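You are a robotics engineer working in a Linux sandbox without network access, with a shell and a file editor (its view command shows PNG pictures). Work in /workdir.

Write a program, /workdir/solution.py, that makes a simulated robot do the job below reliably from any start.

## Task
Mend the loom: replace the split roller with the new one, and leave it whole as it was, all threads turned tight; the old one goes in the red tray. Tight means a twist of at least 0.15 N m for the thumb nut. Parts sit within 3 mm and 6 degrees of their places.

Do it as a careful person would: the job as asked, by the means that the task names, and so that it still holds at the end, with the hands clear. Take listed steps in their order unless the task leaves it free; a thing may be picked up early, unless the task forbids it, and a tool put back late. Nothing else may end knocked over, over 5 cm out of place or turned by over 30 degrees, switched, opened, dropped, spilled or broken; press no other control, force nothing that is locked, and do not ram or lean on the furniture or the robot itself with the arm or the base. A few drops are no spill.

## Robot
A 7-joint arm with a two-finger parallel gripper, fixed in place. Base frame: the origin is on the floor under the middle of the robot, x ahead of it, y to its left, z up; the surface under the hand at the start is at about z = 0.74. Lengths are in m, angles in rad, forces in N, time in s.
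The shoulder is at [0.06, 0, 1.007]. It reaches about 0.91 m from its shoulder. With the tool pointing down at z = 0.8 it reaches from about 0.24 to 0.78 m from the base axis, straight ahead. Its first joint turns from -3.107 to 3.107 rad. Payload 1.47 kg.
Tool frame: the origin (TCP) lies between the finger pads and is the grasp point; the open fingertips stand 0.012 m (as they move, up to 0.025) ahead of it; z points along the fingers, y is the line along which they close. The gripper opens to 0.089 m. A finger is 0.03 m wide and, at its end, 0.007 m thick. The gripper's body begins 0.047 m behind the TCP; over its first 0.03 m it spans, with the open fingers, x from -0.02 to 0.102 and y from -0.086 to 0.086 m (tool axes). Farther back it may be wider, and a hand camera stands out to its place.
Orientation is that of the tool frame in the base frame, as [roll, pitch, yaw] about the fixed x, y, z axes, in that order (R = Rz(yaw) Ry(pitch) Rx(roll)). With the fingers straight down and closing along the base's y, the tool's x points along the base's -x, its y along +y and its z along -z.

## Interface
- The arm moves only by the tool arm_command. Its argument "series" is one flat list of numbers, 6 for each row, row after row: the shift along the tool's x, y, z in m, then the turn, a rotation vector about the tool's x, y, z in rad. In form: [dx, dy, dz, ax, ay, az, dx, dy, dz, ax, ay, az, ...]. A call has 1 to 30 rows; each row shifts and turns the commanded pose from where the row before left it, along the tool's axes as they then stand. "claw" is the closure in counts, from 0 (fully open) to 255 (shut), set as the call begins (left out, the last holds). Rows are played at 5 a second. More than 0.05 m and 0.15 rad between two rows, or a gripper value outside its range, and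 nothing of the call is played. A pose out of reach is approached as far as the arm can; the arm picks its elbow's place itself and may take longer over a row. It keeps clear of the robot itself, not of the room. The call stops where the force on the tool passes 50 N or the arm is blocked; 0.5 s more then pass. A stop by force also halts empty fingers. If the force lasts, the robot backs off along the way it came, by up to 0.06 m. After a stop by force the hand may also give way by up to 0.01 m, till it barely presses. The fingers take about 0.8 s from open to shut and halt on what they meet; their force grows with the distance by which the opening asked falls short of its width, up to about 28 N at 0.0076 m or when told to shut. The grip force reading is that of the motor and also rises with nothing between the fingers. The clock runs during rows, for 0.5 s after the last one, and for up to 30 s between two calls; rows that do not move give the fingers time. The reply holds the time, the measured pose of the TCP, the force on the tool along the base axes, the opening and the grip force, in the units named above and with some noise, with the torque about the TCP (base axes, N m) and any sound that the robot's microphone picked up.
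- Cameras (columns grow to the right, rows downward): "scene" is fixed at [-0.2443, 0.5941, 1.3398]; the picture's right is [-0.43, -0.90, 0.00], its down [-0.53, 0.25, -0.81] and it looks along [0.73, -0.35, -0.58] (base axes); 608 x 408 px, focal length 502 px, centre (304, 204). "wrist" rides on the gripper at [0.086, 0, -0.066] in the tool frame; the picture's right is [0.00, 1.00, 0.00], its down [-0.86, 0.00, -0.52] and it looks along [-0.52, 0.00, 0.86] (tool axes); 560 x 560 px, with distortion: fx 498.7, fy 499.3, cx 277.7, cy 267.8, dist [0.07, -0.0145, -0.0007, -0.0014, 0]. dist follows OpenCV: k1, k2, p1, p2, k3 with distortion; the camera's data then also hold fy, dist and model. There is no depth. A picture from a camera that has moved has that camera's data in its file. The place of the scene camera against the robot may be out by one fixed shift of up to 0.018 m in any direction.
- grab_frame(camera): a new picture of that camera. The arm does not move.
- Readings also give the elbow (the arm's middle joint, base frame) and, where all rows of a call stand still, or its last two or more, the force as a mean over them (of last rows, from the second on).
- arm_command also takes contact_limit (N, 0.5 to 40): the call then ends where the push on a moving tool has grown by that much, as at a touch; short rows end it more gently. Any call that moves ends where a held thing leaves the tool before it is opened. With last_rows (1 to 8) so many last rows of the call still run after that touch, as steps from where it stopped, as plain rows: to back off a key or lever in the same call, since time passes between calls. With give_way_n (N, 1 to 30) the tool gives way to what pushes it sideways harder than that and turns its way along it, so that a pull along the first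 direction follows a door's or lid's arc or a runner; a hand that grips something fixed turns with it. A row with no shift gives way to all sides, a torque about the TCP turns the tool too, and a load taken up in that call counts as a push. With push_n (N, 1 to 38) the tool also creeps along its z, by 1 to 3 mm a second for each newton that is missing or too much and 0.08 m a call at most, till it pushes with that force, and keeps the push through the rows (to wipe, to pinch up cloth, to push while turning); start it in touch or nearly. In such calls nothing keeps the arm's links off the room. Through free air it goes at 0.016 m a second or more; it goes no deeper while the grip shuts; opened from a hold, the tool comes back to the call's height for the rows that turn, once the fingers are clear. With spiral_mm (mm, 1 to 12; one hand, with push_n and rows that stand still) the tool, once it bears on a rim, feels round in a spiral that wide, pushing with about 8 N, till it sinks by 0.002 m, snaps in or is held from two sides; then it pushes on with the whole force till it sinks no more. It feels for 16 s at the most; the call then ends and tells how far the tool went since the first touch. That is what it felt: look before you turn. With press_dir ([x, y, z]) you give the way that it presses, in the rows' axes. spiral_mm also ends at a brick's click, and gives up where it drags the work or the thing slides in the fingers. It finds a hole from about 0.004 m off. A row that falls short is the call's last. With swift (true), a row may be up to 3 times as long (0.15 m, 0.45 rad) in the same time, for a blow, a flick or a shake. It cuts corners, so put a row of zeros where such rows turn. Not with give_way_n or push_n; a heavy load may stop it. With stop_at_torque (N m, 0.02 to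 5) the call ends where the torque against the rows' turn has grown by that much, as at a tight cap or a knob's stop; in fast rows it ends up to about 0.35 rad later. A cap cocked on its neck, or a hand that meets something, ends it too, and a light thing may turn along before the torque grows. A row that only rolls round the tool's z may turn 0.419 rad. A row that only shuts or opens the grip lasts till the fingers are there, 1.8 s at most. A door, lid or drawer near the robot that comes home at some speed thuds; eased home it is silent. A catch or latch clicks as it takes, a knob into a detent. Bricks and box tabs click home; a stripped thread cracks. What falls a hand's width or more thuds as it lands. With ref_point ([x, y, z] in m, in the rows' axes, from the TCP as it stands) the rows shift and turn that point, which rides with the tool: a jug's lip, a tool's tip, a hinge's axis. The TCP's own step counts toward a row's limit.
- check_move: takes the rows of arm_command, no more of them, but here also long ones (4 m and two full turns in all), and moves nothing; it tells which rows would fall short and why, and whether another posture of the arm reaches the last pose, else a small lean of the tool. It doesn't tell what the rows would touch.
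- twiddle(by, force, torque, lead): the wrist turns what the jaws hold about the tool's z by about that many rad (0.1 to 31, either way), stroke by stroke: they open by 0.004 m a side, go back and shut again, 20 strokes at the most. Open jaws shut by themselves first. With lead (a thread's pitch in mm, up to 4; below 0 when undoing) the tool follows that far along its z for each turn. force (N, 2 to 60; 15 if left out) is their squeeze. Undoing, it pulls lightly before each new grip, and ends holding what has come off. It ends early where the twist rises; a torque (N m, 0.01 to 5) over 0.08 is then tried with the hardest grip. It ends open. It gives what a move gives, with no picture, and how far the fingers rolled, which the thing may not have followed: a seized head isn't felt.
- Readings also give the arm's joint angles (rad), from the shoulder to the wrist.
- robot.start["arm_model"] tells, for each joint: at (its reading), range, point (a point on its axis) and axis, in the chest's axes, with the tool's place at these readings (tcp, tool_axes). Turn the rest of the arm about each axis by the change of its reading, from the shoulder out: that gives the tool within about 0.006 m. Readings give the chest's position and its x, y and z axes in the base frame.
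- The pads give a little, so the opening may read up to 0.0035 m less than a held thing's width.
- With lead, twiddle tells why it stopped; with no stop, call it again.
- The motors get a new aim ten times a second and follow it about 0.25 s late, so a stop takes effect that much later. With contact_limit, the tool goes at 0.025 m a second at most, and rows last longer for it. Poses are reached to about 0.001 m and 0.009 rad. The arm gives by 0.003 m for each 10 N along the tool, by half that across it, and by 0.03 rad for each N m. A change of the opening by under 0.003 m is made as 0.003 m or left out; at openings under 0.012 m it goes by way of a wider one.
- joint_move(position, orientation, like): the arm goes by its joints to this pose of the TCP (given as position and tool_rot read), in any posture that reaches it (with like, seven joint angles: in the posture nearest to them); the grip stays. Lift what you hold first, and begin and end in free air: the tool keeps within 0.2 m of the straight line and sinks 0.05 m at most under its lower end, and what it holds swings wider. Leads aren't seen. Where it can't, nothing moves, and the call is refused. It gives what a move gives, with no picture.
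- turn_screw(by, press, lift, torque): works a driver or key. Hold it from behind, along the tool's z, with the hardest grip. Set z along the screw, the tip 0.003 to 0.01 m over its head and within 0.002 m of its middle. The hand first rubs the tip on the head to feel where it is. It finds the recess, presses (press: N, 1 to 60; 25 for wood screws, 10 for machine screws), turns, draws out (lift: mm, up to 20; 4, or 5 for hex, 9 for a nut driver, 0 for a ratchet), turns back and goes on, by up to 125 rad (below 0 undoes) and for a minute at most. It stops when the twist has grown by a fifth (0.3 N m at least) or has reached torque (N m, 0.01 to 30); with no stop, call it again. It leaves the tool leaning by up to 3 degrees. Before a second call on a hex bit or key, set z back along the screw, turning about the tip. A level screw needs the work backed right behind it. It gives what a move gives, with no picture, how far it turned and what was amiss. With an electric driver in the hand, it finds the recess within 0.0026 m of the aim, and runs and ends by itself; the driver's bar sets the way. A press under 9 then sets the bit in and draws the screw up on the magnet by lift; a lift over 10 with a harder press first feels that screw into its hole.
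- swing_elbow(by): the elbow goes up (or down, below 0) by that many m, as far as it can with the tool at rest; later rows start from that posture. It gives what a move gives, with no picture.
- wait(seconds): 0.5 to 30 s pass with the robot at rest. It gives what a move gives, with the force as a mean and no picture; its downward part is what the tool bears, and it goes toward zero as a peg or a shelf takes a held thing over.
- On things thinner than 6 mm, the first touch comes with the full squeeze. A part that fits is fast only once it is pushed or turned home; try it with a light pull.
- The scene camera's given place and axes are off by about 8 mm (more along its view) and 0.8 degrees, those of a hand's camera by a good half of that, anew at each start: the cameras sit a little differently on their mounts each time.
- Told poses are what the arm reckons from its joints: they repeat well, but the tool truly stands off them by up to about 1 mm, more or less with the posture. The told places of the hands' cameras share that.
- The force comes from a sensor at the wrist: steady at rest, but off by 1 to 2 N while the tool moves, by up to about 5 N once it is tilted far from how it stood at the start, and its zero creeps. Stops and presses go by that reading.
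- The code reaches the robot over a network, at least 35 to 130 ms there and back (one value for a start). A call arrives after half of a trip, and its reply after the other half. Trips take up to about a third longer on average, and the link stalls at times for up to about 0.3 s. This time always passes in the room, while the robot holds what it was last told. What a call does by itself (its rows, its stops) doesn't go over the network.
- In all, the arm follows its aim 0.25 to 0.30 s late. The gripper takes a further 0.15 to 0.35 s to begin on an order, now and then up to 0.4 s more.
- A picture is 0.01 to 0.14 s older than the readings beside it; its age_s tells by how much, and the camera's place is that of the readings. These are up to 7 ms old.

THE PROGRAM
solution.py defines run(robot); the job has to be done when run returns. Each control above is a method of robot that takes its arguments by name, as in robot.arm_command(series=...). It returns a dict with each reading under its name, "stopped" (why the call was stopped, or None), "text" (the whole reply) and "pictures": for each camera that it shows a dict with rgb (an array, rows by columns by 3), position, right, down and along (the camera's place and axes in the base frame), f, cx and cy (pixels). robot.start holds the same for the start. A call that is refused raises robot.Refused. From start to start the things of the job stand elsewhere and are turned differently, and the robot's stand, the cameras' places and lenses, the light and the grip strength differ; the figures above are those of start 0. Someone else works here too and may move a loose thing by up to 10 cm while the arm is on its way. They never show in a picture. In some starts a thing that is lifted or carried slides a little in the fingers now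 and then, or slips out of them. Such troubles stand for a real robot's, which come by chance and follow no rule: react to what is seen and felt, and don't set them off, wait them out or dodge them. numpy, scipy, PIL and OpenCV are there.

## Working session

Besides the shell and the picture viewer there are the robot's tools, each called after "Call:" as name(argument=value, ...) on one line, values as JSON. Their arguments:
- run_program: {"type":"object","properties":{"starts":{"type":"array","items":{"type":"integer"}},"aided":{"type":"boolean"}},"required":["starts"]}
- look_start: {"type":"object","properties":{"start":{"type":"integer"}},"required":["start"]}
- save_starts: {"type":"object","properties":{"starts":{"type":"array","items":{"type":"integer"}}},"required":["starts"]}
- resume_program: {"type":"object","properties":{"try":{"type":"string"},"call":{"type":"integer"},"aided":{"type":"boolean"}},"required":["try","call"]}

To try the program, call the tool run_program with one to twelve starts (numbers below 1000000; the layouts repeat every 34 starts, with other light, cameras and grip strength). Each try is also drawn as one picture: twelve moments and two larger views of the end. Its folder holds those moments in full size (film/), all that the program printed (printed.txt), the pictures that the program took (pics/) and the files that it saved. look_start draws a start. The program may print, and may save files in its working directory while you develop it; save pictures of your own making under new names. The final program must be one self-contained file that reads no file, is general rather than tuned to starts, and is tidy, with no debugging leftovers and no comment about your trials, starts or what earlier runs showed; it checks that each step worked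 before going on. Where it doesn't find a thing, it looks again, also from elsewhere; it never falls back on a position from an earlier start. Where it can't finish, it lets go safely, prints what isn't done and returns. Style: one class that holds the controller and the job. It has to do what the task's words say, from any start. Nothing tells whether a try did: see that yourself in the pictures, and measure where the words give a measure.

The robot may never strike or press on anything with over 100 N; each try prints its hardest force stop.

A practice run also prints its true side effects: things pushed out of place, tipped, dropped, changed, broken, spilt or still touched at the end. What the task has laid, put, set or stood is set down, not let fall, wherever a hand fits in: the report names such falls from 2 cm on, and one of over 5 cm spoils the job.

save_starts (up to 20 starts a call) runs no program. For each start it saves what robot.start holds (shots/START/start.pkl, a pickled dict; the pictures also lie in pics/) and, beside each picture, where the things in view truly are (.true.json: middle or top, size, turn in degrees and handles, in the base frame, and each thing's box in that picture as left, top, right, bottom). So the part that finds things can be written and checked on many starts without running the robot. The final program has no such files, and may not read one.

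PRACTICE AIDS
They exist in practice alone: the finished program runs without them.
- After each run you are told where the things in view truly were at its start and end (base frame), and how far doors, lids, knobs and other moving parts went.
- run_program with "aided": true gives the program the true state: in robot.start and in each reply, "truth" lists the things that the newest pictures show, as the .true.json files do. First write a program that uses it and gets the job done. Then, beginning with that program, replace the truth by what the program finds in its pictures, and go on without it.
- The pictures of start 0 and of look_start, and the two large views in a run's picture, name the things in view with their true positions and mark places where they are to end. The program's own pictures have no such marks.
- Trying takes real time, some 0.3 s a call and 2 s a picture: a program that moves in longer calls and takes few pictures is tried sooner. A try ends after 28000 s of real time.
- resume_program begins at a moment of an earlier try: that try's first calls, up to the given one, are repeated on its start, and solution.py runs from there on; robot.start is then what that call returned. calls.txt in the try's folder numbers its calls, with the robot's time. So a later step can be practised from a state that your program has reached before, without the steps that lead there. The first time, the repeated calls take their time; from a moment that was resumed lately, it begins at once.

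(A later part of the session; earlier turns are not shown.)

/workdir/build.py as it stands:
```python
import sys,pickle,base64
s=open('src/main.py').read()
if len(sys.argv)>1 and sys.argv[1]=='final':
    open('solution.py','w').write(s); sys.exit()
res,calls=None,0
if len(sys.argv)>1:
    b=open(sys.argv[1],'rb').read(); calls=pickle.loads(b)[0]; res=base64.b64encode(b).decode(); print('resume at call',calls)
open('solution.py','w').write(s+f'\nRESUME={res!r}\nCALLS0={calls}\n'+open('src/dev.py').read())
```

Call:
run_program(starts=[200,201,202,203,204,205,206,207,208,209])

```text
start 200: the program ran to its end; ended at 774 s after 432 calls; force stops 0; side effects: none; picture: runs/043_start200/film.png
truly, at the start (base frame, m): roller middle [0.364, 0.605, 0.793], turned 45.0 degrees; spring bar middle [0.383, 0.586, 0.823], turned -45.0 degrees; roller middle [0.288, 0.548, 0.766], turned -45.0 degrees; spring bar middle [0.515, 0.453, 0.823], turned -45.0 degrees; thumb nut middle [0.344, 0.547, 0.834], turned -45.0 degrees; thumb nut middle [0.421, 0.625, 0.834], turned -45.0 degrees; thumb nut middle [0.477, 0.414, 0.834], turned -45.0 degrees; thumb nut middle [0.554, 0.492, 0.834], turned -45.0 degrees; split roller middle [0.534, 0.435, 0.793], turned 45.0 degrees; scrap tray top [0.643, 0.318, 0.756], turned -45.0 degrees; red tray middle [0.643, 0.318, 0.763], turned -45.0 degrees
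truly, at the end (base frame, m): roller middle [0.364, 0.602, 0.793], turned 45.0 degrees; spring bar middle [0.382, 0.583, 0.823], turned -45.0 degrees; roller middle [0.533, 0.431, 0.793], turned -135.0 degrees; spring bar middle [0.515, 0.449, 0.823], turned -45.0 degrees; thumb nut middle [0.343, 0.545, 0.834], turned -67.0 degrees; thumb nut middle [0.422, 0.622, 0.834], turned -68.0 degrees; thumb nut middle [0.476, 0.411, 0.834], turned -137.0 degrees; thumb nut middle [0.554, 0.488, 0.834], turned 136.0 degrees; split roller middle [0.643, 0.317, 0.77], turned 45.0 degrees; scrap tray top [0.644, 0.318, 0.756], turned -45.0 degrees; loom frame middle [0.449, 0.517, 0.793], turned -45.0 degrees; green project board middle [0.439, 0.481, 0.748], turned -45.0 degrees; red tray middle [0.644, 0.318, 0.763], turned -45.0 degrees; leaflet middle [0.664, 0.712, 0.873], turned -48.0 degrees
Trying again: the spring bar slipped out of the fingers.
A thumb nut is tight at 0.27 N m.
A thumb nut is tight at 0.32 N m.
A thumb nut is tight at 0.32 N m.
A thumb nut is tight at 0.34 N m.
The loom is mended.

start 201: the program ran to its end; ended at 737 s after 411 calls; force stops 0; side effects: none; picture: runs/043_start201/film.png
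truly, at the start (base frame, m): roller middle [0.435, 0.463, 0.793], turned 45.0 degrees; spring bar middle [0.453, 0.445, 0.823], turned -45.0 degrees; roller middle [0.415, 0.554, 0.766], turned -124.0 degrees; spring bar middle [0.586, 0.312, 0.823], turned -45.0 degrees; thumb nut middle [0.414, 0.406, 0.834], turned -45.0 degrees; thumb nut middle [0.492, 0.484, 0.834], turned -45.0 degrees; thumb nut middle [0.547, 0.273, 0.834], turned -45.0 degrees; thumb nut middle [0.625, 0.351, 0.834], turned -45.0 degrees; split roller middle [0.605, 0.293, 0.793], turned 45.0 degrees; scrap tray top [0.714, 0.177, 0.756], turned -45.0 degrees; red tray middle [0.714, 0.177, 0.763], turned -45.0 degrees; green project board middle [0.509, 0.339, 0.748], turned -45.0 degrees
truly, at the end (base frame, m): roller middle [0.434, 0.465, 0.793], turned 45.0 degrees; spring bar middle [0.453, 0.447, 0.823], turned -45.0 degrees; roller middle [0.606, 0.297, 0.793], turned -135.0 degrees; spring bar middle [0.586, 0.316, 0.823], turned -45.0 degrees; thumb nut middle [0.414, 0.407, 0.834], turned -67.0 degrees; thumb nut middle [0.491, 0.486, 0.834], turned -68.0 degrees; thumb nut middle [0.548, 0.275, 0.834], turned -61.0 degrees; thumb nut middle [0.625, 0.354, 0.834], turned 153.0 degrees; split roller middle [0.713, 0.179, 0.77], turned 45.0 degrees; scrap tray top [0.714, 0.177, 0.756], turned -45.0 degrees; loom frame middle [0.52, 0.381, 0.793], turned -45.0 degrees; green project board middle [0.509, 0.34, 0.748], turned -45.0 degrees; red tray middle [0.714, 0.177, 0.763], turned -45.0 degrees; leaflet middle [0.714, 0.574, 0.873], turned -45.0 degrees
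A thumb nut is tight at 0.30 N m.
A thumb nut is tight at 0.27 N m.
A thumb nut is tight at 0.30 N m.
A thumb nut is tight at 0.33 N m.
The loom is mended.

start 202: the program ran to its end; ended at 739 s after 420 calls; force stops 0; side effects: none; picture: runs/043_start202/film.png
truly, at the start (base frame, m): roller middle [0.364, 0.393, 0.793], turned 45.0 degrees; spring bar middle [0.383, 0.374, 0.823], turned -45.0 degrees; roller middle [0.228, 0.358, 0.766], turned 114.0 degrees; spring bar middle [0.515, 0.241, 0.823], turned -45.0 degrees; thumb nut middle [0.344, 0.335, 0.834], turned -45.0 degrees; thumb nut middle [0.421, 0.413, 0.834], turned -45.0 degrees; thumb nut middle [0.477, 0.202, 0.834], turned -45.0 degrees; thumb nut middle [0.554, 0.28, 0.834], turned -45.0 degrees; split roller middle [0.534, 0.223, 0.793], turned 45.0 degrees; scrap tray top [0.643, 0.106, 0.756], turned -45.0 degrees; loom frame middle [0.449, 0.308, 0.793], turned -45.0 degrees; green project board middle [0.438, 0.269, 0.748], turned -45.0 degrees
truly, at the end (base frame, m): roller middle [0.369, 0.391, 0.793], turned 45.0 degrees; spring bar middle [0.388, 0.372, 0.823], turned -45.0 degrees; roller middle [0.542, 0.222, 0.793], turned 45.0 degrees; spring bar middle [0.523, 0.24, 0.823], turned -45.0 degrees; thumb nut middle [0.349, 0.333, 0.834], turned -67.0 degrees; thumb nut middle [0.427, 0.411, 0.834], turned -68.0 degrees; thumb nut middle [0.483, 0.201, 0.834], turned -3.0 degrees; thumb nut middle [0.56, 0.279, 0.834], turned -62.0 degrees; split roller middle [0.646, 0.107, 0.77], turned 45.0 degrees; scrap tray top [0.644, 0.106, 0.756], turned -45.0 degrees; loom frame middle [0.455, 0.306, 0.793], turned -45.0 degrees; green project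 board middle [0.439, 0.269, 0.748], turned -45.0 degrees; leaflet middle [0.644, 0.46, 0.873], turned -47.0 degrees; red tray middle [0.644, 0.106, 0.763], turned -45.0 degrees
A thumb nut is tight at 0.25 N m.
A thumb nut is tight at 0.27 N m.
A thumb nut is tight at 0.29 N m.
A thumb nut is tight at 0.35 N m.
The loom is mended.

start 203: the program ran to its end; ended at 738 s after 427 calls; force stops 0; side effects: none; picture: runs/043_start203/film.png
truly, at the start (base frame, m): roller middle [0.364, 0.463, 0.793], turned 45.0 degrees; spring bar middle [0.383, 0.445, 0.823], turned -45.0 degrees; roller middle [0.224, 0.578, 0.766], turned -108.0 degrees; spring bar middle [0.515, 0.312, 0.823], turned -45.0 degrees; thumb nut middle [0.344, 0.406, 0.834], turned -45.0 degrees; thumb nut middle [0.421, 0.484, 0.834], turned -45.0 degrees; thumb nut middle [0.477, 0.273, 0.834], turned -45.0 degrees; thumb nut middle [0.554, 0.351, 0.834], turned -45.0 degrees; split roller middle [0.534, 0.293, 0.793], turned 45.0 degrees; scrap tray top [0.643, 0.177, 0.756], turned -45.0 degrees
truly, at the end (base frame, m): roller middle [0.36, 0.463, 0.793], turned 44.0 degrees; spring bar middle [0.378, 0.445, 0.823], turned -46.0 degrees; roller middle [0.525, 0.29, 0.793], turned -136.0 degrees; spring bar middle [0.508, 0.31, 0.823], turned -46.0 degrees; thumb nut middle [0.338, 0.407, 0.834], turned -66.0 degrees; thumb nut middle [0.417, 0.483, 0.834], turned -67.0 degrees; thumb nut middle [0.469, 0.272, 0.834], turned 162.0 degrees; thumb nut middle [0.548, 0.348, 0.834], turned 169.0 degrees; split roller middle [0.641, 0.177, 0.77], turned 45.0 degrees; scrap tray top [0.643, 0.177, 0.756], turned -45.0 degrees; loom frame middle [0.443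, 0.378, 0.793], turned -46.0 degrees; green project board middle [0.438, 0.34, 0.748], turned -45.0 degrees; red tray middle [0.643, 0.177, 0.763], turned -45.0 degrees; leaflet middle [0.737, 0.511, 0.873], turned -51.0 degrees
A thumb nut is tight at 0.27 N m.
A thumb nut is tight at 0.30 N m.
A thumb nut is tight at 0.30 N m.
A thumb nut is tight at 0.27 N m.
The loom is mended.

start 204: the program ran to its end; ended at 738 s after 429 calls; force stops 0; side effects: none; picture: runs/043_start204/film.png
truly, at the start (base frame, m): roller middle [0.364, 0.463, 0.793], turned 45.0 degrees; spring bar middle [0.383, 0.445, 0.823], turned -45.0 degrees; roller middle [0.212, 0.455, 0.766], turned -89.0 degrees; spring bar middle [0.515, 0.312, 0.823], turned -45.0 degrees; thumb nut middle [0.344, 0.406, 0.834], turned -45.0 degrees; thumb nut middle [0.421, 0.484, 0.834], turned -45.0 degrees; thumb nut middle [0.477, 0.273, 0.834], turned -45.0 degrees; thumb nut middle [0.554, 0.351, 0.834], turned -45.0 degrees; split roller middle [0.534, 0.294, 0.793], turned 45.0 degrees; scrap tray top [0.643, 0.177, 0.756], turned -45.0 degrees; loom frame middle [0.449, 0.378, 0.793], turned -45.0 degrees; green project board middle [0.438, 0.339, 0.748], turned -45.0 degrees
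truly, at the end (base frame, m): roller middle [0.367, 0.464, 0.793], turned 45.0 degrees; spring bar middle [0.386, 0.445, 0.823], turned -45.0 degrees; roller middle [0.538, 0.295, 0.793], turned -134.0 degrees; spring bar middle [0.52, 0.313, 0.823], turned -45.0 degrees; thumb nut middle [0.424, 0.484, 0.834], turned -65.0 degrees; thumb nut middle [0.48, 0.273, 0.834], turned 168.0 degrees; thumb nut middle [0.558, 0.351, 0.834], turned -46.0 degrees; split roller middle [0.643, 0.177, 0.77], turned 45.0 degrees; scrap tray top [0.644, 0.177, 0.756], turned -45.0 degrees; loom frame middle [0.452, 0.379, 0.793], turned -45.0 degrees; green project board middle [0.439, 0.34, 0.748], turned -45.0 degrees; leaflet middle [0.695, 0.491, 0.873], turned -39.0 degrees; red tray middle [0.644, 0.177, 0.763], turned -45.0 degrees
A thumb nut is tight at 0.27 N m.
A thumb nut is tight at 0.25 N m.
A thumb nut is tight at 0.28 N m.
A thumb nut is tight at 0.26 N m.
The loom is mended.

start 205: the program ran to its end; ended at 725 s after 419 calls; force stops 0; side effects: none; picture: runs/043_start205/film.png
truly, at the start (base frame, m): roller middle [0.399, 0.499, 0.793], turned 45.0 degrees; spring bar middle [0.418, 0.48, 0.823], turned -45.0 degrees; roller middle [0.25, 0.523, 0.766], turned 86.0 degrees; spring bar middle [0.551, 0.347, 0.823], turned -45.0 degrees; thumb nut middle [0.379, 0.441, 0.834], turned -45.0 degrees; thumb nut middle [0.457, 0.519, 0.834], turned -45.0 degrees; thumb nut middle [0.512, 0.308, 0.834], turned -45.0 degrees; thumb nut middle [0.59, 0.386, 0.834], turned -45.0 degrees; split roller middle [0.569, 0.329, 0.793], turned 45.0 degrees; scrap tray top [0.679, 0.212, 0.756], turned -45.0 degrees; loom frame middle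 [0.484, 0.414, 0.793], turned -45.0 degrees; green project board middle [0.474, 0.375, 0.748], turned -45.0 degrees
truly, at the end (base frame, m): roller middle [0.398, 0.499, 0.793], turned 45.0 degrees; spring bar middle [0.416, 0.48, 0.823], turned -45.0 degrees; roller middle [0.566, 0.327, 0.793], turned 45.0 degrees; spring bar middle [0.548, 0.346, 0.823], turned -45.0 degrees; thumb nut middle [0.377, 0.442, 0.834], turned -69.0 degrees; thumb nut middle [0.455, 0.519, 0.834], turned -68.0 degrees; thumb nut middle [0.509, 0.308, 0.834], turned 169.0 degrees; thumb nut middle [0.587, 0.385, 0.834], turned 172.0 degrees; split roller middle [0.679, 0.212, 0.77], turned 45.0 degrees; scrap tray top [0.679, 0.212, 0.756], turned -45.0 degrees; loom frame middle [0.482, 0.413, 0.793], turned -45.0 degrees; green project board middle [0.474, 0.375, 0.748], turned -45.0 degrees; red tray middle [0.679, 0.212, 0.763], turned -45.0 degrees; leaflet middle [0.688, 0.619, 0.873], turned -58.0 degrees
A thumb nut is tight at 0.27 N m.
A thumb nut is tight at 0.28 N m.
A thumb nut is tight at 0.34 N m.
A thumb nut is tight at 0.31 N m.
The loom is mended.

start 206: the program ran to its end; ended at 746 s after 434 calls; force stops 0; side effects: none; picture: runs/043_start206/film.png
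truly, at the start (base frame, m): roller middle [0.4, 0.569, 0.793], turned 45.0 degrees; spring bar middle [0.418, 0.551, 0.823], turned -45.0 degrees; roller middle [0.284, 0.597, 0.766], turned 4.0 degrees; spring bar middle [0.551, 0.418, 0.823], turned -45.0 degrees; thumb nut middle [0.379, 0.512, 0.834], turned -45.0 degrees; thumb nut middle [0.457, 0.59, 0.834], turned -45.0 degrees; thumb nut middle [0.512, 0.379, 0.834], turned -45.0 degrees; thumb nut middle [0.59, 0.457, 0.834], turned -45.0 degrees; split roller middle [0.569, 0.4, 0.793], turned 45.0 degrees; scrap tray top [0.679, 0.283, 0.756], turned -45.0 degrees
truly, at the end (base frame, m): spring bar middle [0.416, 0.554, 0.823], turned -45.0 degrees; roller middle [0.567, 0.403, 0.793], turned -135.0 degrees; spring bar middle [0.549, 0.422, 0.823], turned -45.0 degrees; thumb nut middle [0.377, 0.515, 0.834], turned -68.0 degrees; thumb nut middle [0.51, 0.382, 0.834], turned 159.0 degrees; thumb nut middle [0.588, 0.46, 0.834], turned 158.0 degrees; split roller middle [0.677, 0.285, 0.77], turned 45.0 degrees; scrap tray top [0.679, 0.283, 0.756], turned -45.0 degrees; loom frame middle [0.483, 0.487, 0.793], turned -45.0 degrees; green project board middle [0.474, 0.446, 0.748], turned -45.0 degrees; red tray middle [0.679, 0.283, 0.763], turned -45.0 degrees; leaflet middle [0.738, 0.65, 0.873], turned -54.0 degrees
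A thumb nut is tight at 0.38 N m.
A thumb nut is tight at 0.27 N m.
A thumb nut is tight at 0.32 N m.
A thumb nut is tight at 0.27 N m.
The loom is mended.

start 207: the program ran to its end; ended at 801 s after 460 calls; force stops 0; side effects: none; picture: runs/043_start207/film.png
truly, at the start (base frame, m): roller middle [0.399, 0.428, 0.793], turned 45.0 degrees; spring bar middle [0.418, 0.409, 0.823], turned -45.0 degrees; roller middle [0.258, 0.411, 0.766], turned 155.0 degrees; spring bar middle [0.551, 0.276, 0.823], turned -45.0 degrees; thumb nut middle [0.379, 0.371, 0.834], turned -45.0 degrees; thumb nut middle [0.457, 0.448, 0.834], turned -45.0 degrees; thumb nut middle [0.512, 0.238, 0.834], turned -45.0 degrees; thumb nut middle [0.59, 0.315, 0.834], turned -45.0 degrees; split roller middle [0.569, 0.258, 0.793], turned 45.0 degrees; scrap tray top [0.679, 0.141, 0.756], turned -45.0 degrees; loom frame middle [0.484, 0.343, 0.793], turned -45.0 degrees; green project board middle [0.474, 0.304, 0.748], turned -45.0 degrees; red tray middle [0.679, 0.141, 0.763], turned -45.0 degrees; leaflet middle [0.708, 0.51, 0.873], turned -39.0 degrees
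truly, at the end (base frame, m): roller middle [0.4, 0.429, 0.793], turned 45.0 degrees; spring bar middle [0.419, 0.41, 0.823], turned -45.0 degrees; roller middle [0.572, 0.261, 0.793], turned 45.0 degrees; spring bar middle [0.553, 0.28, 0.823], turned -44.0 degrees; thumb nut middle [0.381, 0.371, 0.834], turned -67.0 degrees; thumb nut middle [0.458, 0.45, 0.834], turned -65.0 degrees; thumb nut middle [0.515, 0.239, 0.834], turned 58.0 degrees; thumb nut middle [0.592, 0.318, 0.834], turned -48.0 degrees; split roller middle [0.68, 0.143, 0.77], turned 45.0 degrees; scrap tray top [0.679, 0.142, 0.756], turned -45.0 degrees; loom frame middle [0.486, 0.345, 0.793], turned -45.0 degrees; green project board middle [0.474, 0.304, 0.748], turned -45.0 degrees; red tray middle [0.679, 0.142, 0.763], turned -45.0 degrees; leaflet middle [0.708, 0.51, 0.873], turned -39.0 degrees
A thumb nut is tight at 0.28 N m.
Trying again: the thumb nut slipped out of the fingers.
A thumb nut is tight at 0.29 N m.
A thumb nut is tight at 0.30 N m.
A thumb nut is tight at 0.31 N m.
The loom is mended.

start 208: the program ran to its end; ended at 717 s after 423 calls; force stops 0; side effects: none; picture: runs/043_start208/film.png
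truly, at the start (base frame, m): roller middle [0.435, 0.463, 0.793], turned 45.0 degrees; spring bar middle [0.453, 0.445, 0.823], turned -45.0 degrees; roller middle [0.386, 0.552, 0.766], turned 92.0 degrees; spring bar middle [0.586, 0.312, 0.823], turned -45.0 degrees; thumb nut middle [0.414, 0.406, 0.834], turned -45.0 degrees; thumb nut middle [0.492, 0.484, 0.834], turned -45.0 degrees; thumb nut middle [0.547, 0.273, 0.834], turned -45.0 degrees; thumb nut middle [0.625, 0.351, 0.834], turned -45.0 degrees; split roller middle [0.605, 0.293, 0.793], turned 45.0 degrees; scrap tray top [0.714, 0.177, 0.756], turned -45.0 degrees; loom frame middle [0.52, 0.378, 0.793], turned -45.0 degrees; green project board middle [0.509, 0.339, 0.748], turned -45.0 degrees
truly, at the end (base frame, m): roller middle [0.434, 0.465, 0.793], turned 45.0 degrees; spring bar middle [0.452, 0.447, 0.823], turned -45.0 degrees; roller middle [0.603, 0.296, 0.793], turned 45.0 degrees; spring bar middle [0.585, 0.316, 0.823], turned -45.0 degrees; thumb nut middle [0.413, 0.408, 0.834], turned -68.0 degrees; thumb nut middle [0.491, 0.486, 0.834], turned -66.0 degrees; thumb nut middle [0.546, 0.275, 0.834], turned -65.0 degrees; thumb nut middle [0.624, 0.353, 0.834], turned 165.0 degrees; split roller middle [0.714, 0.178, 0.77], turned 45.0 degrees; scrap tray top [0.714, 0.177, 0.756], turned -45.0 degrees; loom frame middle [0.518, 0.381, 0.793], turned -45.0 degrees; green project board middle [0.509, 0.34, 0.748], turned -45.0 degrees; red tray middle [0.714, 0.177, 0.763], turned -45.0 degrees; leaflet middle [0.836, 0.514, 0.873], turned -30.0 degrees
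A thumb nut is tight at 0.27 N m.
A thumb nut is tight at 0.27 N m.
A thumb nut is tight at 0.28 N m.
A thumb nut is tight at 0.31 N m.
The loom is mended.

start 209: the program ran to its end; ended at 392 s after 216 calls; force stops 0; side effects: none; picture: runs/043_start209/film.png
truly, at the start (base frame, m): roller middle [0.364, 0.463, 0.793], turned 45.0 degrees; spring bar middle [0.383, 0.445, 0.823], turned -45.0 degrees; roller middle [0.304, 0.602, 0.766], turned -1.0 degrees; spring bar middle [0.515, 0.312, 0.823], turned -45.0 degrees; thumb nut middle [0.344, 0.406, 0.834], turned -45.0 degrees; thumb nut middle [0.421, 0.484, 0.834], turned -45.0 degrees; thumb nut middle [0.477, 0.273, 0.834], turned -45.0 degrees; thumb nut middle [0.554, 0.351, 0.834], turned -45.0 degrees; split roller middle [0.534, 0.294, 0.793], turned 45.0 degrees; scrap tray top [0.643, 0.177, 0.756], turned -45.0 degrees; green project board middle [0.438, 0.339, 0.748], turned -45.0 degrees; loom frame middle [0.449, 0.378, 0.793], turned -45.0 degrees; red tray middle [0.643, 0.177, 0.763], turned -45.0 degrees
truly, at the end (base frame, m): spring bar middle [0.351, 0.453, 0.823], turned -45.0 degrees; roller middle [0.304, 0.602, 0.766], turned -1.0 degrees; spring bar middle [0.483, 0.319, 0.823], turned -45.0 degrees; thumb nut middle [0.39, 0.491, 0.834], turned -45.0 degrees; thumb nut middle [0.466, 0.169, 0.76], turned 53.0 degrees; thumb nut middle [0.47, 0.344, 0.778], turned -12.0 degrees; split roller middle [0.501, 0.301, 0.793], turned 45.0 degrees; scrap tray top [0.643, 0.177, 0.756], turned -45.0 degrees; loom frame middle [0.417, 0.386, 0.793], turned -45.0 degrees; green project board middle [0.438, 0.339, 0.748], turned -45.0 degrees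; leaflet middle [0.672, 0.566, 0.873], turned -49.0 degrees; red tray middle [0.643, 0.177, 0.763], turned -45.0 degrees
Trying again: the thumb nut slipped out of the fingers.
Trying again: the arm did not arrive: out of reach.
Trying again: the arm did not arrive: out of reach.
Trying again: the arm did not arrive: out of reach.
Trying again: the arm did not arrive: out of reach.
Trying again: the arm did not arrive: out of reach.
Trying again: the arm did not arrive: out of reach.
Trying again: the arm did not arrive: out of reach.
Trying again: the arm did not arrive: out of reach.
Trying again: the arm did not arrive: out of reach.
Stopped: the arm did not arrive: out of reach. Not done: take off the far thumb nut; take off the spring bar; lay the split roller in the tray; put in the new roller; put back the spring bar; screw on the far thumb nut; screw on the near thumb nut; tighten the near thumb nut at the other end; tighten the far thumb nut at the other end; check the result.
The hand is not clear: the arm did not arrive: out of reach.
```

```bash
cd /workdir; ls runs/043_start209 runs/043_start209/film; tail -70 runs/043_start209/calls.txt | cut -c1-220
```

```text
runs/043_start209:
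calls.txt
film
film.png
pics
printed.txt
solution.py

runs/043_start209/film:
00_0s.png
01_18s.png
02_62s.png
03_80s.png
04_97s.png
05_126s.png
06_150s.png
07_191s.png
08_228s.png
09_271s.png
10_338s.png
11_392s.png
147 271.0 s grab_frame
148 272.3 s arm_command
149 273.7 s arm_command
150 276.5 s arm_command
151 278.0 s arm_command
152 278.8 s arm_command
153 279.9 s arm_command
154 283.1 s arm_command
155 283.1 s grab_frame
156 284.5 s arm_command
157 285.8 s arm_command
158 288.7 s arm_command
159 291.0 s arm_command
160 291.8 s arm_command
161 294.7 s arm_command
162 296.3 s swing_elbow
163 297.1 s arm_command
164 300.1 s arm_command
165 300.1 s grab_frame
166 302.2 s arm_command
167 302.2 s grab_frame
168 308.9 s arm_command
169 308.9 s grab_frame
170 314.5 s arm_command
171 314.5 s grab_frame
172 318.7 s arm_command
173 318.8 s grab_frame
174 338.1 s arm_command
175 338.8 s arm_command
176 340.6 s arm_command
177 341.3 s arm_command
178 343.1 s arm_command
179 344.3 s swing_elbow
180 345.1 s arm_command
181 346.0 s swing_elbow
182 346.8 s swing_elbow
183 350.5 s arm_command
184 351.2 s arm_command
185 353.0 s arm_command
186 353.8 s arm_command
187 355.5 s arm_command
188 356.4 s swing_elbow
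189 357.1 s arm_command
190 358.1 s swing_elbow
191 358.9 s swing_elbow
192 362.6 s arm_command
193 363.4 s arm_command
194 365.2 s arm_command
195 365.9 s arm_command
196 367.7 s arm_command
197 368.5 s swing_elbow
198 369.3 s arm_command
199 370.1 s swing_elbow
200 371.0 s swing_elbow
201 374.9 s arm_command
202 375.6 s arm_command
203 377.4 s arm_command
204 378.1 s arm_command
205 379.9 s arm_command
206 380.8 s swing_elbow
207 381.5 s arm_command
208 382.4 s swing_elbow
209 383.2 s swing_elbow
210 387.1 s arm_command
211 388.0 s arm_command
212 388.8 s arm_command
213 388.9 s grab_frame
214 389.9 s arm_command
215 390.6 s arm_command
216 392.4 s arm_command
```

View /workdir/runs/043_start209/film.png

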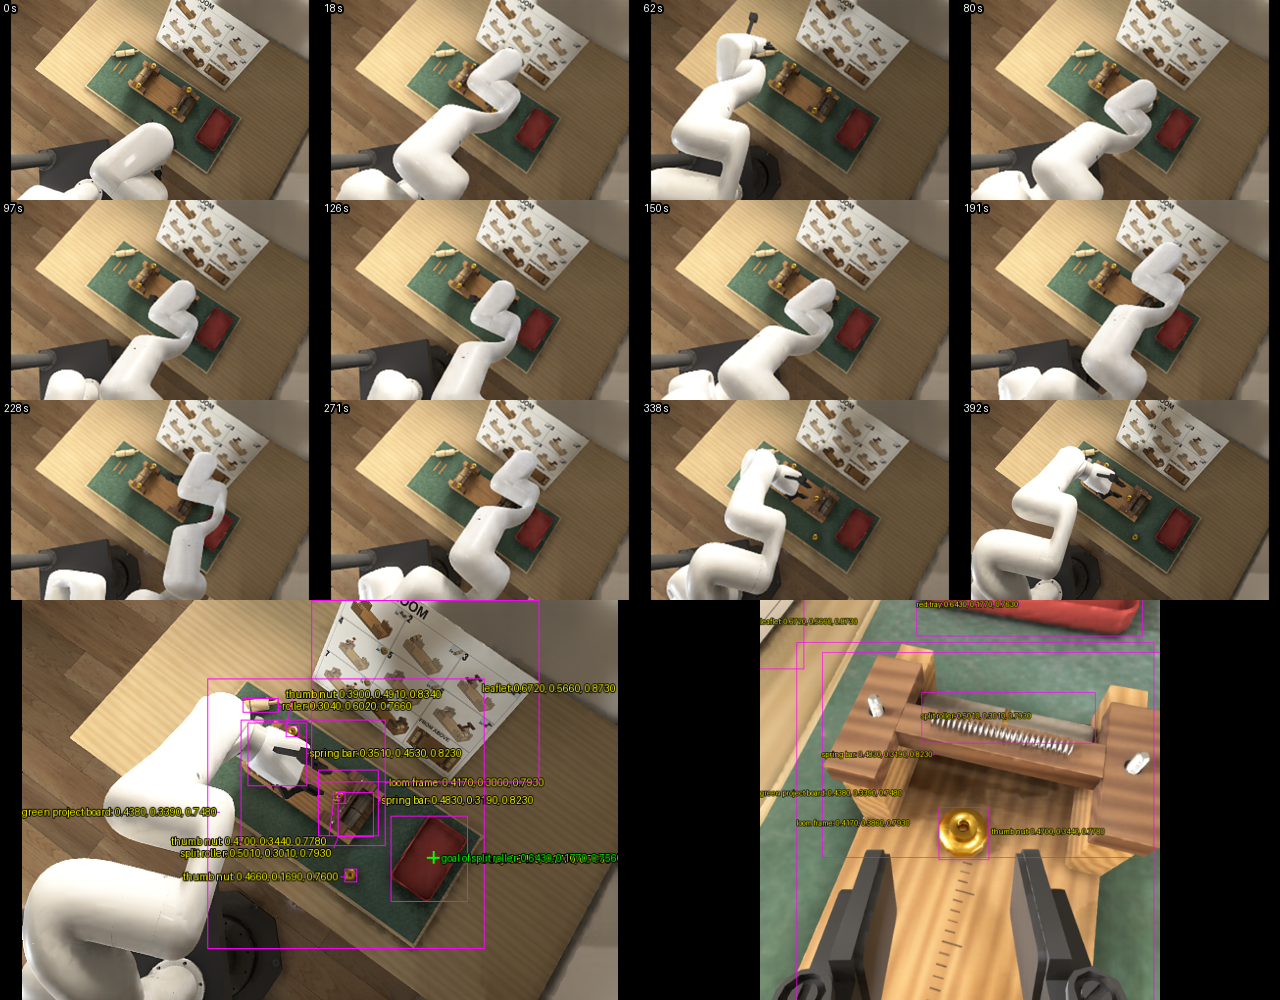

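```bash
cd /workdir && cat src/dev.py; cat lg.sh; cat mkres2.py; python build.py
```

```text
# ------------------------------------------------------------------ development wrapper (not part of the final program)
import copy, pickle, time, traceback
np.set_printoptions(suppress=True, precision=1, linewidth=220)
SKIP = ('time_s','position','tool_rot','wrist_force','ft_torque','grip_width','grasp_force','joint angles','elbow','chest position','chest axes',"joints allow a turn about the tool's z of",'mean force')
class Spy:
    def __init__(s, robot):
        s.robot, s.start, s.Refused, s.calls, s.n, s.truth, s.t = robot, robot.start, robot.Refused, CALLS0, 0, [], 0
        s.log = open('log.txt', 'w')
    def say(s, *a):
        print(f'[{s.calls} {s.t:.0f}s]', *a, file=s.log, flush=True)
    def arm_command(s, **k):
        r = s.robot.arm_command(**k); s.calls += 1; s.t = r['time_s']
        extra = [l[:60] for l in r['text'].split('\n') if l.split(':')[0] not in SKIP and l.strip()]
        o = {a: b for a, b in k.items() if a != 'series'}
        s.say('      .', len(k['series']) // 6, o or '', np.array(r['position']) * 1000, 'F', r.get('mean force', r['wrist_force']), 'T', r['ft_torque'][2], 'w', r['grip_width'], 'q7', r['joint angles'][6], 'Q' + str(np.round(r['joint angles'], 1)) if max(abs(r['joint angles'][2]), abs(r['joint angles'][4])) > 0.9 else '', extra or '')
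        return r
    def joint_move(s, **k):
        r = s.robot.joint_move(**k); s.calls += 1; s.say(' ! joint_move joint_move', r['stopped']); return r
    def swing_elbow(s, **k):
        r = s.robot.swing_elbow(**k); s.calls += 1; s.say('   swing_elbow', r['stopped'], np.array(r['position']) * 1000, 'Q' + str(np.round(r['joint angles'], 1)), r['time_s'] - s.t, r['text'][:150].replace('\n', ' | ')); return r
    def grab_frame(s, **k):
        r = s.robot.grab_frame(**k); s.calls += 1; s.n += 1; s.truth = r.get('truth', [])
        return r
NAMES = {'frame': ['loom frame'], 'bar': ['spring bar'], 'nut': ['thumb nut'], 'roller': ['roller', 'split roller'], 'tray': ['red tray'], 'board': ['green project board']}
MID = {'frame': .0415, 'bar': .009, 'nut': .008, 'roller': 0, 'tray': .011, 'board': -.004}
class Dev(LoomMender):
    def state(s):
        return {k: v for k, v in s.__dict__.items() if k != 'robot'}
    def err(s, part):
        if part.pose is None: return None
        c = apply(part.pose, MID[part.kind] * Z)
        T = [np.array(t['centre']) for t in s.robot.truth if t['name'] in NAMES[part.kind] and 'centre' in t]
        return (c - min(T, key=lambda t: np.linalg.norm(t - c))) * 1000 if T else None
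    def snap(s):
        v = super().snap(); v.n = s.robot.n
        d = dict(lens={**v.lens, 'rgb': cv2.imencode('.jpg', v.lens['rgb'][..., ::-1], [cv2.IMWRITE_JPEG_QUALITY, 97])[1]}, opening=v.opening, truth=s.robot.truth,
                 parts=[vars(p) for p in s.parts], error=s.camera_error, mount=s.mount, in_hand=s.in_hand, held=[i for i, p in enumerate(s.parts) if p is s.held])
        pickle.dump(d, open(f'v{s.robot.n:03d}.pkl', 'wb')); s.robot.say('    snap', s.robot.n)
        return v
    def fit(s, views, parts, slack, *a, **k):
        b = parts[0].pose; r = super().fit(views, parts, slack, *a, **k)
        if not getattr(s, 'quiet', 0): s.robot.say('    fit', [v.n for v in views], parts[0].kind, len(parts), round(float(r), 2), 'moved', row_of(inverse(b) @ parts[0].pose) * 1000, 'err', s.err(parts[0]))
        return r
    def measure_grip(s, view):
        b = s.in_hand; s.quiet = 1; r = super().measure_grip(view); s.quiet = 0
        s.robot.say('    in hand vs aim', row_of(inverse(b) @ s.in_hand) * 1000, s.held.kind, 'err', s.err(s.held))
        return r
    def recognise(s, views, part):
        s.quiet = 1; t = time.process_time(); r = super().recognise(views, part); s.quiet = 0
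        s.robot.say('    recognise', [v.n for v in views], part.name, r and ('at', (part.pose[:3, 3] * 1000).round(1), 'tilt', round(float(np.degrees(tilt_of(part.pose))), 1), 'err', s.err(part)), 'cpu', round(time.process_time() - t, 1))
        return r
    def move(s, *a, **k):
        super().move(*a, **k); lag = row_of(inverse(s.aim) @ s.tool()) * 1000
        if np.linalg.norm(lag[:3]) > 1.3: s.robot.say('    LAG', lag)
def traced(name):
    def f(s, *a, **k):
        s.robot.say(' >', name, *[x.name for x in a if hasattr(x, 'name')]); t = time.process_time()
        try: r = getattr(LoomMender, name)(s, *a, **k)
        except Trouble as e: s.robot.say(' !', name, e); raise
        if name == 'plan' and r: s.robot.say('   plan', round(r[0].cost, 2), row_of(r[0].pose @ inverse(frame(axes=downward(np.pi / 2)))) * 1000, r[0].opening, 'spin', round(float(np.degrees(np.arcsin(r[1][2, 0]))), 1), 'cpu', round(time.process_time() - t, 1))
        elif isinstance(r, (bool, float, np.floating, np.bool_)) or name == 'stroke_for': s.robot.say('   =', name, r)
        return r
    f.__name__ = name; setattr(Dev, name, f)
for n in 'survey find find_loom relocate plan pick take set_down insert unscrew start_thread tighten held_by_thread sits darkness stand_clear stroke_for let_go nip examine lay_aside roll_aside'.split(): traced(n)
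def persist(s, action, *parts):
    s.count = getattr(s, 'count', 0) + 1
    if s.count < getattr(s, 'skip_to', 0) or s.count > (getattr(s, 'stop_after', None) or 99): return
    pickle.dump((s.robot.calls, s.count, {k: v for k, v in s.state().items() if k not in ('grip', 'reading')}), open(f'state{s.count}.pkl', 'wb'))
    s.robot.say('STEP', s.count, action.__name__, *[p.name for p in parts])
    return LoomMender.persist(s, action, *parts)
Dev.persist = persist
def run(robot):
    d = Dev(Spy(robot))
    if RESUME:
        import base64
        _, count, st = pickle.loads(base64.b64decode(RESUME))
        st.pop('aim'); d.__dict__.update(st); d.count, d.skip_to = 0, count
    try: d.mend()
    except Exception: print(traceback.format_exc()[-1500:])
    d.robot.say('END')
#!/bin/bash
# lg.sh RUN FROM TO : log lines between two calls
awk -F'[][ ]' -v a=$2 -v b=$3 '$2>=a && $2<=b' runs/$1/log.txt | grep -v "colour_share\|> sits\|> plan\|> stroke_for\|> has_ring\|> darkness\|> held_by\|> nip" | sed "s/stopped in row \([0-9]*\): \(.\{12\}\).*/STOP \1 \2/; s/contact_limit/cl/; s/stop_at_torque/sat/; s/  */ /g" | cut -c1-${4:-170}
"""resume in the middle of a step, from the parts stored with a snapshot: RUN STEP SNAP CALL 'code'"""
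import sys,pickle,os
from types import SimpleNamespace as NS
import numpy as np
run,step,snap,call=sys.argv[1],*map(int,sys.argv[2:5])
_,count,st=pickle.load(open(f'runs/{run}/state{step}.pkl','rb'))
d=pickle.load(open(f'runs/{run}/v{snap:03d}.pkl','rb'))
for p,q in zip(st['parts'],d['parts']):
    p.__dict__.update({k:v for k,v in q.items() if k!='home'})
stop=None
exec(sys.argv[5] if len(sys.argv)>5 else '')
st['stop_after']=stop
pickle.dump((call,count,st),open('res.pkl','wb'))
os.system('python build.py res.pkl')
```

Call:
run_program(starts=[209], aided=true)

```text
start 209: the program ran to its end; ended at 784 s after 454 calls; force stops 0; side effects: none; picture: runs/044_start209/film.png
truly, at the start (base frame, m): roller middle [0.364, 0.463, 0.793], turned 45.0 degrees; spring bar middle [0.383, 0.445, 0.823], turned -45.0 degrees; roller middle [0.304, 0.602, 0.766], turned -1.0 degrees; spring bar middle [0.515, 0.312, 0.823], turned -45.0 degrees; thumb nut middle [0.344, 0.406, 0.834], turned -45.0 degrees; thumb nut middle [0.421, 0.484, 0.834], turned -45.0 degrees; thumb nut middle [0.477, 0.273, 0.834], turned -45.0 degrees; thumb nut middle [0.554, 0.351, 0.834], turned -45.0 degrees; split roller middle [0.534, 0.294, 0.793], turned 45.0 degrees; scrap tray top [0.643, 0.177, 0.756], turned -45.0 degrees; green project board middle [0.438, 0.339, 0.748], turned -45.0 degrees; loom frame middle [0.449, 0.378, 0.793], turned -45.0 degrees; red tray middle [0.643, 0.177, 0.763], turned -45.0 degrees
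truly, at the end (base frame, m): roller middle [0.365, 0.461, 0.793], turned 44.0 degrees; spring bar middle [0.383, 0.442, 0.823], turned -46.0 degrees; roller middle [0.533, 0.29, 0.793], turned -136.0 degrees; spring bar middle [0.515, 0.308, 0.823], turned -46.0 degrees; thumb nut middle [0.344, 0.404, 0.834], turned -68.0 degrees; thumb nut middle [0.423, 0.481, 0.834], turned -65.0 degrees; thumb nut middle [0.476, 0.27, 0.834], turned 162.0 degrees; thumb nut middle [0.554, 0.347, 0.834], turned 125.0 degrees; split roller middle [0.643, 0.176, 0.77], turned 45.0 degrees; scrap tray top [0.644, 0.177, 0.756], turned -45.0 degrees; loom frame middle [0.449, 0.375, 0.793], turned -46.0 degrees; green project board middle [0.439, 0.339, 0.748], turned -45.0 degrees; red tray middle [0.644, 0.177, 0.763], turned -45.0 degrees; leaflet middle [0.672, 0.566, 0.873], turned -49.0 degrees
Trying again: the spring bar slipped out of the fingers.
Trying again: the new roller slipped out of the fingers.
A thumb nut is tight at 0.28 N m.
A thumb nut is tight at 0.24 N m.
A thumb nut is tight at 0.29 N m.
A thumb nut is tight at 0.27 N m.
The loom is mended.
```

```bash
cd /workdir && ls runs/043_start209/pics | head -100 | tr '\n' ' '; echo; head -100 runs/043_start209/calls.txt | awk '{printf "%s:%s:%s  ", $1,$2,substr($4,1,4)}'; echo; cat runs/043_start209/pics/$(ls runs/043_start209/pics | grep json | tail -1)
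```

```text
000_scene.json 000_scene.png 000_wrist.json 000_wrist.png 005_wrist.json 005_wrist.png 007_wrist.json 007_wrist.png 010_wrist.json 010_wrist.png 013_wrist.json 013_wrist.png 015_wrist.json 015_wrist.png 018_wrist.json 018_wrist.png 020_wrist.json 020_wrist.png 023_wrist.json 023_wrist.png 026_wrist.json 026_wrist.png 028_wrist.json 028_wrist.png 033_wrist.json 033_wrist.png 042_wrist.json 042_wrist.png 049_wrist.json 049_wrist.png 057_wrist.json 057_wrist.png 065_wrist.json 065_wrist.png 072_wrist.json 072_wrist.png 079_wrist.json 079_wrist.png 087_wrist.json 087_wrist.png 094_wrist.json 094_wrist.png 103_wrist.json 103_wrist.png 112_wrist.json 112_wrist.png 118_wrist.json 118_wrist.png 122_wrist.json 122_wrist.png 130_wrist.json 130_wrist.png 136_wrist.json 136_wrist.png 143_wrist.json 143_wrist.png 150_wrist.json 150_wrist.png 157_wrist.json 157_wrist.png 163_wrist.json 163_wrist.png 170_wrist.json 170_wrist.png 177_wrist.json 177_wrist.png 185_wrist.json 185_wrist.png 196_wrist.json 196_wrist.png 199_wrist.json 199_wrist.png 201_wrist.json 201_wrist.png 203_wrist.json 203_wrist.png 206_wrist.json 206_wrist.png 249_wrist.json 249_wrist.png 
1:1.2:arm_  2:4.7:join  3:7.1:arm_  4:7.1:grab  5:9.7:arm_  6:9.9:grab  7:12.5:arm_  8:12.5:grab  9:17.7:arm_  10:17.8:grab  11:21.9:arm_  12:22.0:grab  13:23.8:arm_  14:23.8:grab  15:27.2:arm_  16:27.2:grab  17:41.2:arm_  18:41.2:grab  19:46.8:arm_  20:46.8:grab  21:51.0:arm_  22:51.0:grab  23:62.0:swin  24:68.2:arm_  25:68.2:grab  26:69.5:arm_  27:71.9:arm_  28:73.2:arm_  29:76.0:arm_  30:77.2:arm_  31:80.3:arm_  32:80.3:grab  33:81.7:arm_  34:82.9:arm_  35:85.7:arm_  36:86.8:arm_  37:90.0:arm_  38:90.0:grab  39:91.5:arm_  40:92.8:arm_  41:95.7:arm_  42:97.0:arm_  43:100.2:arm_  44:100.2:grab  45:101.7:arm_  46:103.1:arm_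  47:105.9:arm_  48:107.1:arm_  49:110.2:arm_  50:110.3:grab  51:111.7:arm_  52:113.1:arm_  53:115.8:arm_  54:117.0:arm_  55:120.2:arm_  56:120.2:grab  57:121.6:arm_  58:123.0:arm_  59:125.8:arm_  60:126.9:arm_  61:130.1:arm_  62:130.1:grab  63:131.6:arm_  64:132.7:arm_  65:135.5:arm_  66:136.6:arm_  67:139.8:arm_  68:139.8:grab  69:141.3:arm_  70:142.7:arm_  71:145.4:arm_  72:146.6:arm_  73:149.8:arm_  74:149.8:grab  75:151.2:arm_  76:152.5:arm_  77:155.3:arm_  78:156.9:arm_  79:157.6:arm_  80:159.0:arm_  81:162.1:arm_  82:162.2:grab  83:163.6:arm_  84:164.7:arm_  85:167.5:arm_  86:170.0:arm_  87:170.8:arm_  88:176.9:arm_  89:177.0:grab  90:179.2:arm_  91:181.0:arm_  92:182.1:arm_  93:183.4:arm_  94:185.2:arm_  95:185.2:grab  96:186.2:swin  97:190.7:arm_  98:190.8:grab  99:191.9:arm_  100:194.3:arm_  
{"position": [0.446, 0.3682, 0.944], "right": [-0.5023, -0.8648, -0.002], "down": [-0.7918, 0.4608, -0.4008], "along": [0.3475, -0.1996, -0.9162], "f": 498.7, "cx": 277.7, "cy": 267.8, "fy": 499.3, "dist": [0.07, -0.0145, -0.0007, -0.0014, 0], "model": "radial", "age_s": 0.049}
```

```bash
cd /workdir && python - <<'E'
import cv2,numpy as np
ns=['010','020','033','042','049','057','065','072','079','087','094','103','118','122','130','136','143','150','157','163','170','177','185','196','199','201','203','206']
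ims=[]
for n in ns:
    im=cv2.resize(cv2.imread(f'runs/043_start209/pics/{n}_wrist.png'),(220,220),interpolation=cv2.INTER_AREA)
    cv2.putText(im,n,(4,16),0,0.6,(255,255,255),2); ims.append(im)
cv2.imwrite('o.png',np.vstack([np.hstack(ims[i:i+7]) for i in range(0,28,7)]))
E
cat > solution.py <<'E'
import numpy as np
def run(robot):
    s=robot.start
    print({k:v for k,v in s.items() if k not in('pictures','arm_model','truth')})
E
```

```text
(no output)
```

Call:
resume_program(try="043_start209", call=174)

```text
start 209: the program ran to its end; ended at 338 s after 0 calls; force stops 0; side effects: loom nut a1 is still touched; picture: runs/045_start209/film.png
truly, at the start (base frame, m): roller middle [0.364, 0.463, 0.793], turned 45.0 degrees; spring bar middle [0.383, 0.445, 0.823], turned -45.0 degrees; roller middle [0.304, 0.602, 0.766], turned -1.0 degrees; spring bar middle [0.515, 0.312, 0.823], turned -45.0 degrees; thumb nut middle [0.344, 0.406, 0.834], turned -45.0 degrees; thumb nut middle [0.421, 0.484, 0.834], turned -45.0 degrees; thumb nut middle [0.477, 0.273, 0.834], turned -45.0 degrees; thumb nut middle [0.554, 0.351, 0.834], turned -45.0 degrees; split roller middle [0.534, 0.294, 0.793], turned 45.0 degrees; scrap tray top [0.643, 0.177, 0.756], turned -45.0 degrees; green project board middle [0.438, 0.339, 0.748], turned -45.0 degrees; loom frame middle [0.449, 0.378, 0.793], turned -45.0 degrees; red tray middle [0.643, 0.177, 0.763], turned -45.0 degrees
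truly, at the end (base frame, m): spring bar middle [0.383, 0.443, 0.823], turned -45.0 degrees; roller middle [0.304, 0.602, 0.766], turned -1.0 degrees; spring bar middle [0.516, 0.31, 0.823], turned -45.0 degrees; thumb nut middle [0.422, 0.482, 0.834], turned -45.0 degrees; thumb nut middle [0.466, 0.169, 0.76], turned 53.0 degrees; thumb nut middle [0.502, 0.335, 0.778], turned -11.0 degrees; split roller middle [0.534, 0.292, 0.793], turned 45.0 degrees; scrap tray top [0.644, 0.177, 0.756], turned -45.0 degrees; loom frame middle [0.45, 0.377, 0.793], turned -45.0 degrees; green project board middle [0.438, 0.339, 0.748], turned -45.0 degrees; red tray middle [0.644, 0.177, 0.763], turned -45.0 degrees; leaflet middle [0.672, 0.566, 0.873], turned -49.0 degrees
{'stopped': None, 'text': "time_s: 338.1\nposition: [0.4486, 0.3677, 0.8378]\ntool_rot: [3.142, -0.937, -0.508]\nwrist_force: [-1.1, -3.5, 16.6]\nmean force: [-1.86, -4.35, 17.29]\nft_torque: [0.6, 1.55, 0.44]\ngrip_width: 0.0409\ngrasp_force: 0.0\njoint angles: [0.489, 0.59, 0.691, 1.963, -1.375, 1.381, 2.435]\nelbow: [0.218, 0.1219, 1.2281]\njoints allow a turn about the tool's z of: [0.524, -5.411]\nchest position: [-0.0003, -0.0004, 1.007]\nchest axes: [[1.0, 0.0, 0.0002], [0.0, 1.0, 0.0003], [-0.0002, -0.0003, 1.0]]", 'time_s': 338.1, 'position': [0.4486, 0.3677, 0.8378], 'tool_rot': [3.142, -0.937, -0.508], 'wrist_force': [-1.1, -3.5, 16.6], 'mean force': [-1.86, -4.35, 17.29], 'ft_torque': [0.6, 1.55, 0.44], 'grip_width': 0.0409, 'grasp_force': 0.0, 'joint angles': [0.489, 0.59, 0.691, 1.963, -1.375, 1.381, 2.435], 'elbow': [0.218, 0.1219, 1.2281], "joints allow a turn about the tool's z of": [0.524, -5.411], 'chest position': [-0.0003, -0.0004, 1.007], 'chest axes': [[1.0, 0.0, 0.0002], [0.0, 1.0,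 0.0003], [-0.0002, -0.0003, 1.0]]}
```

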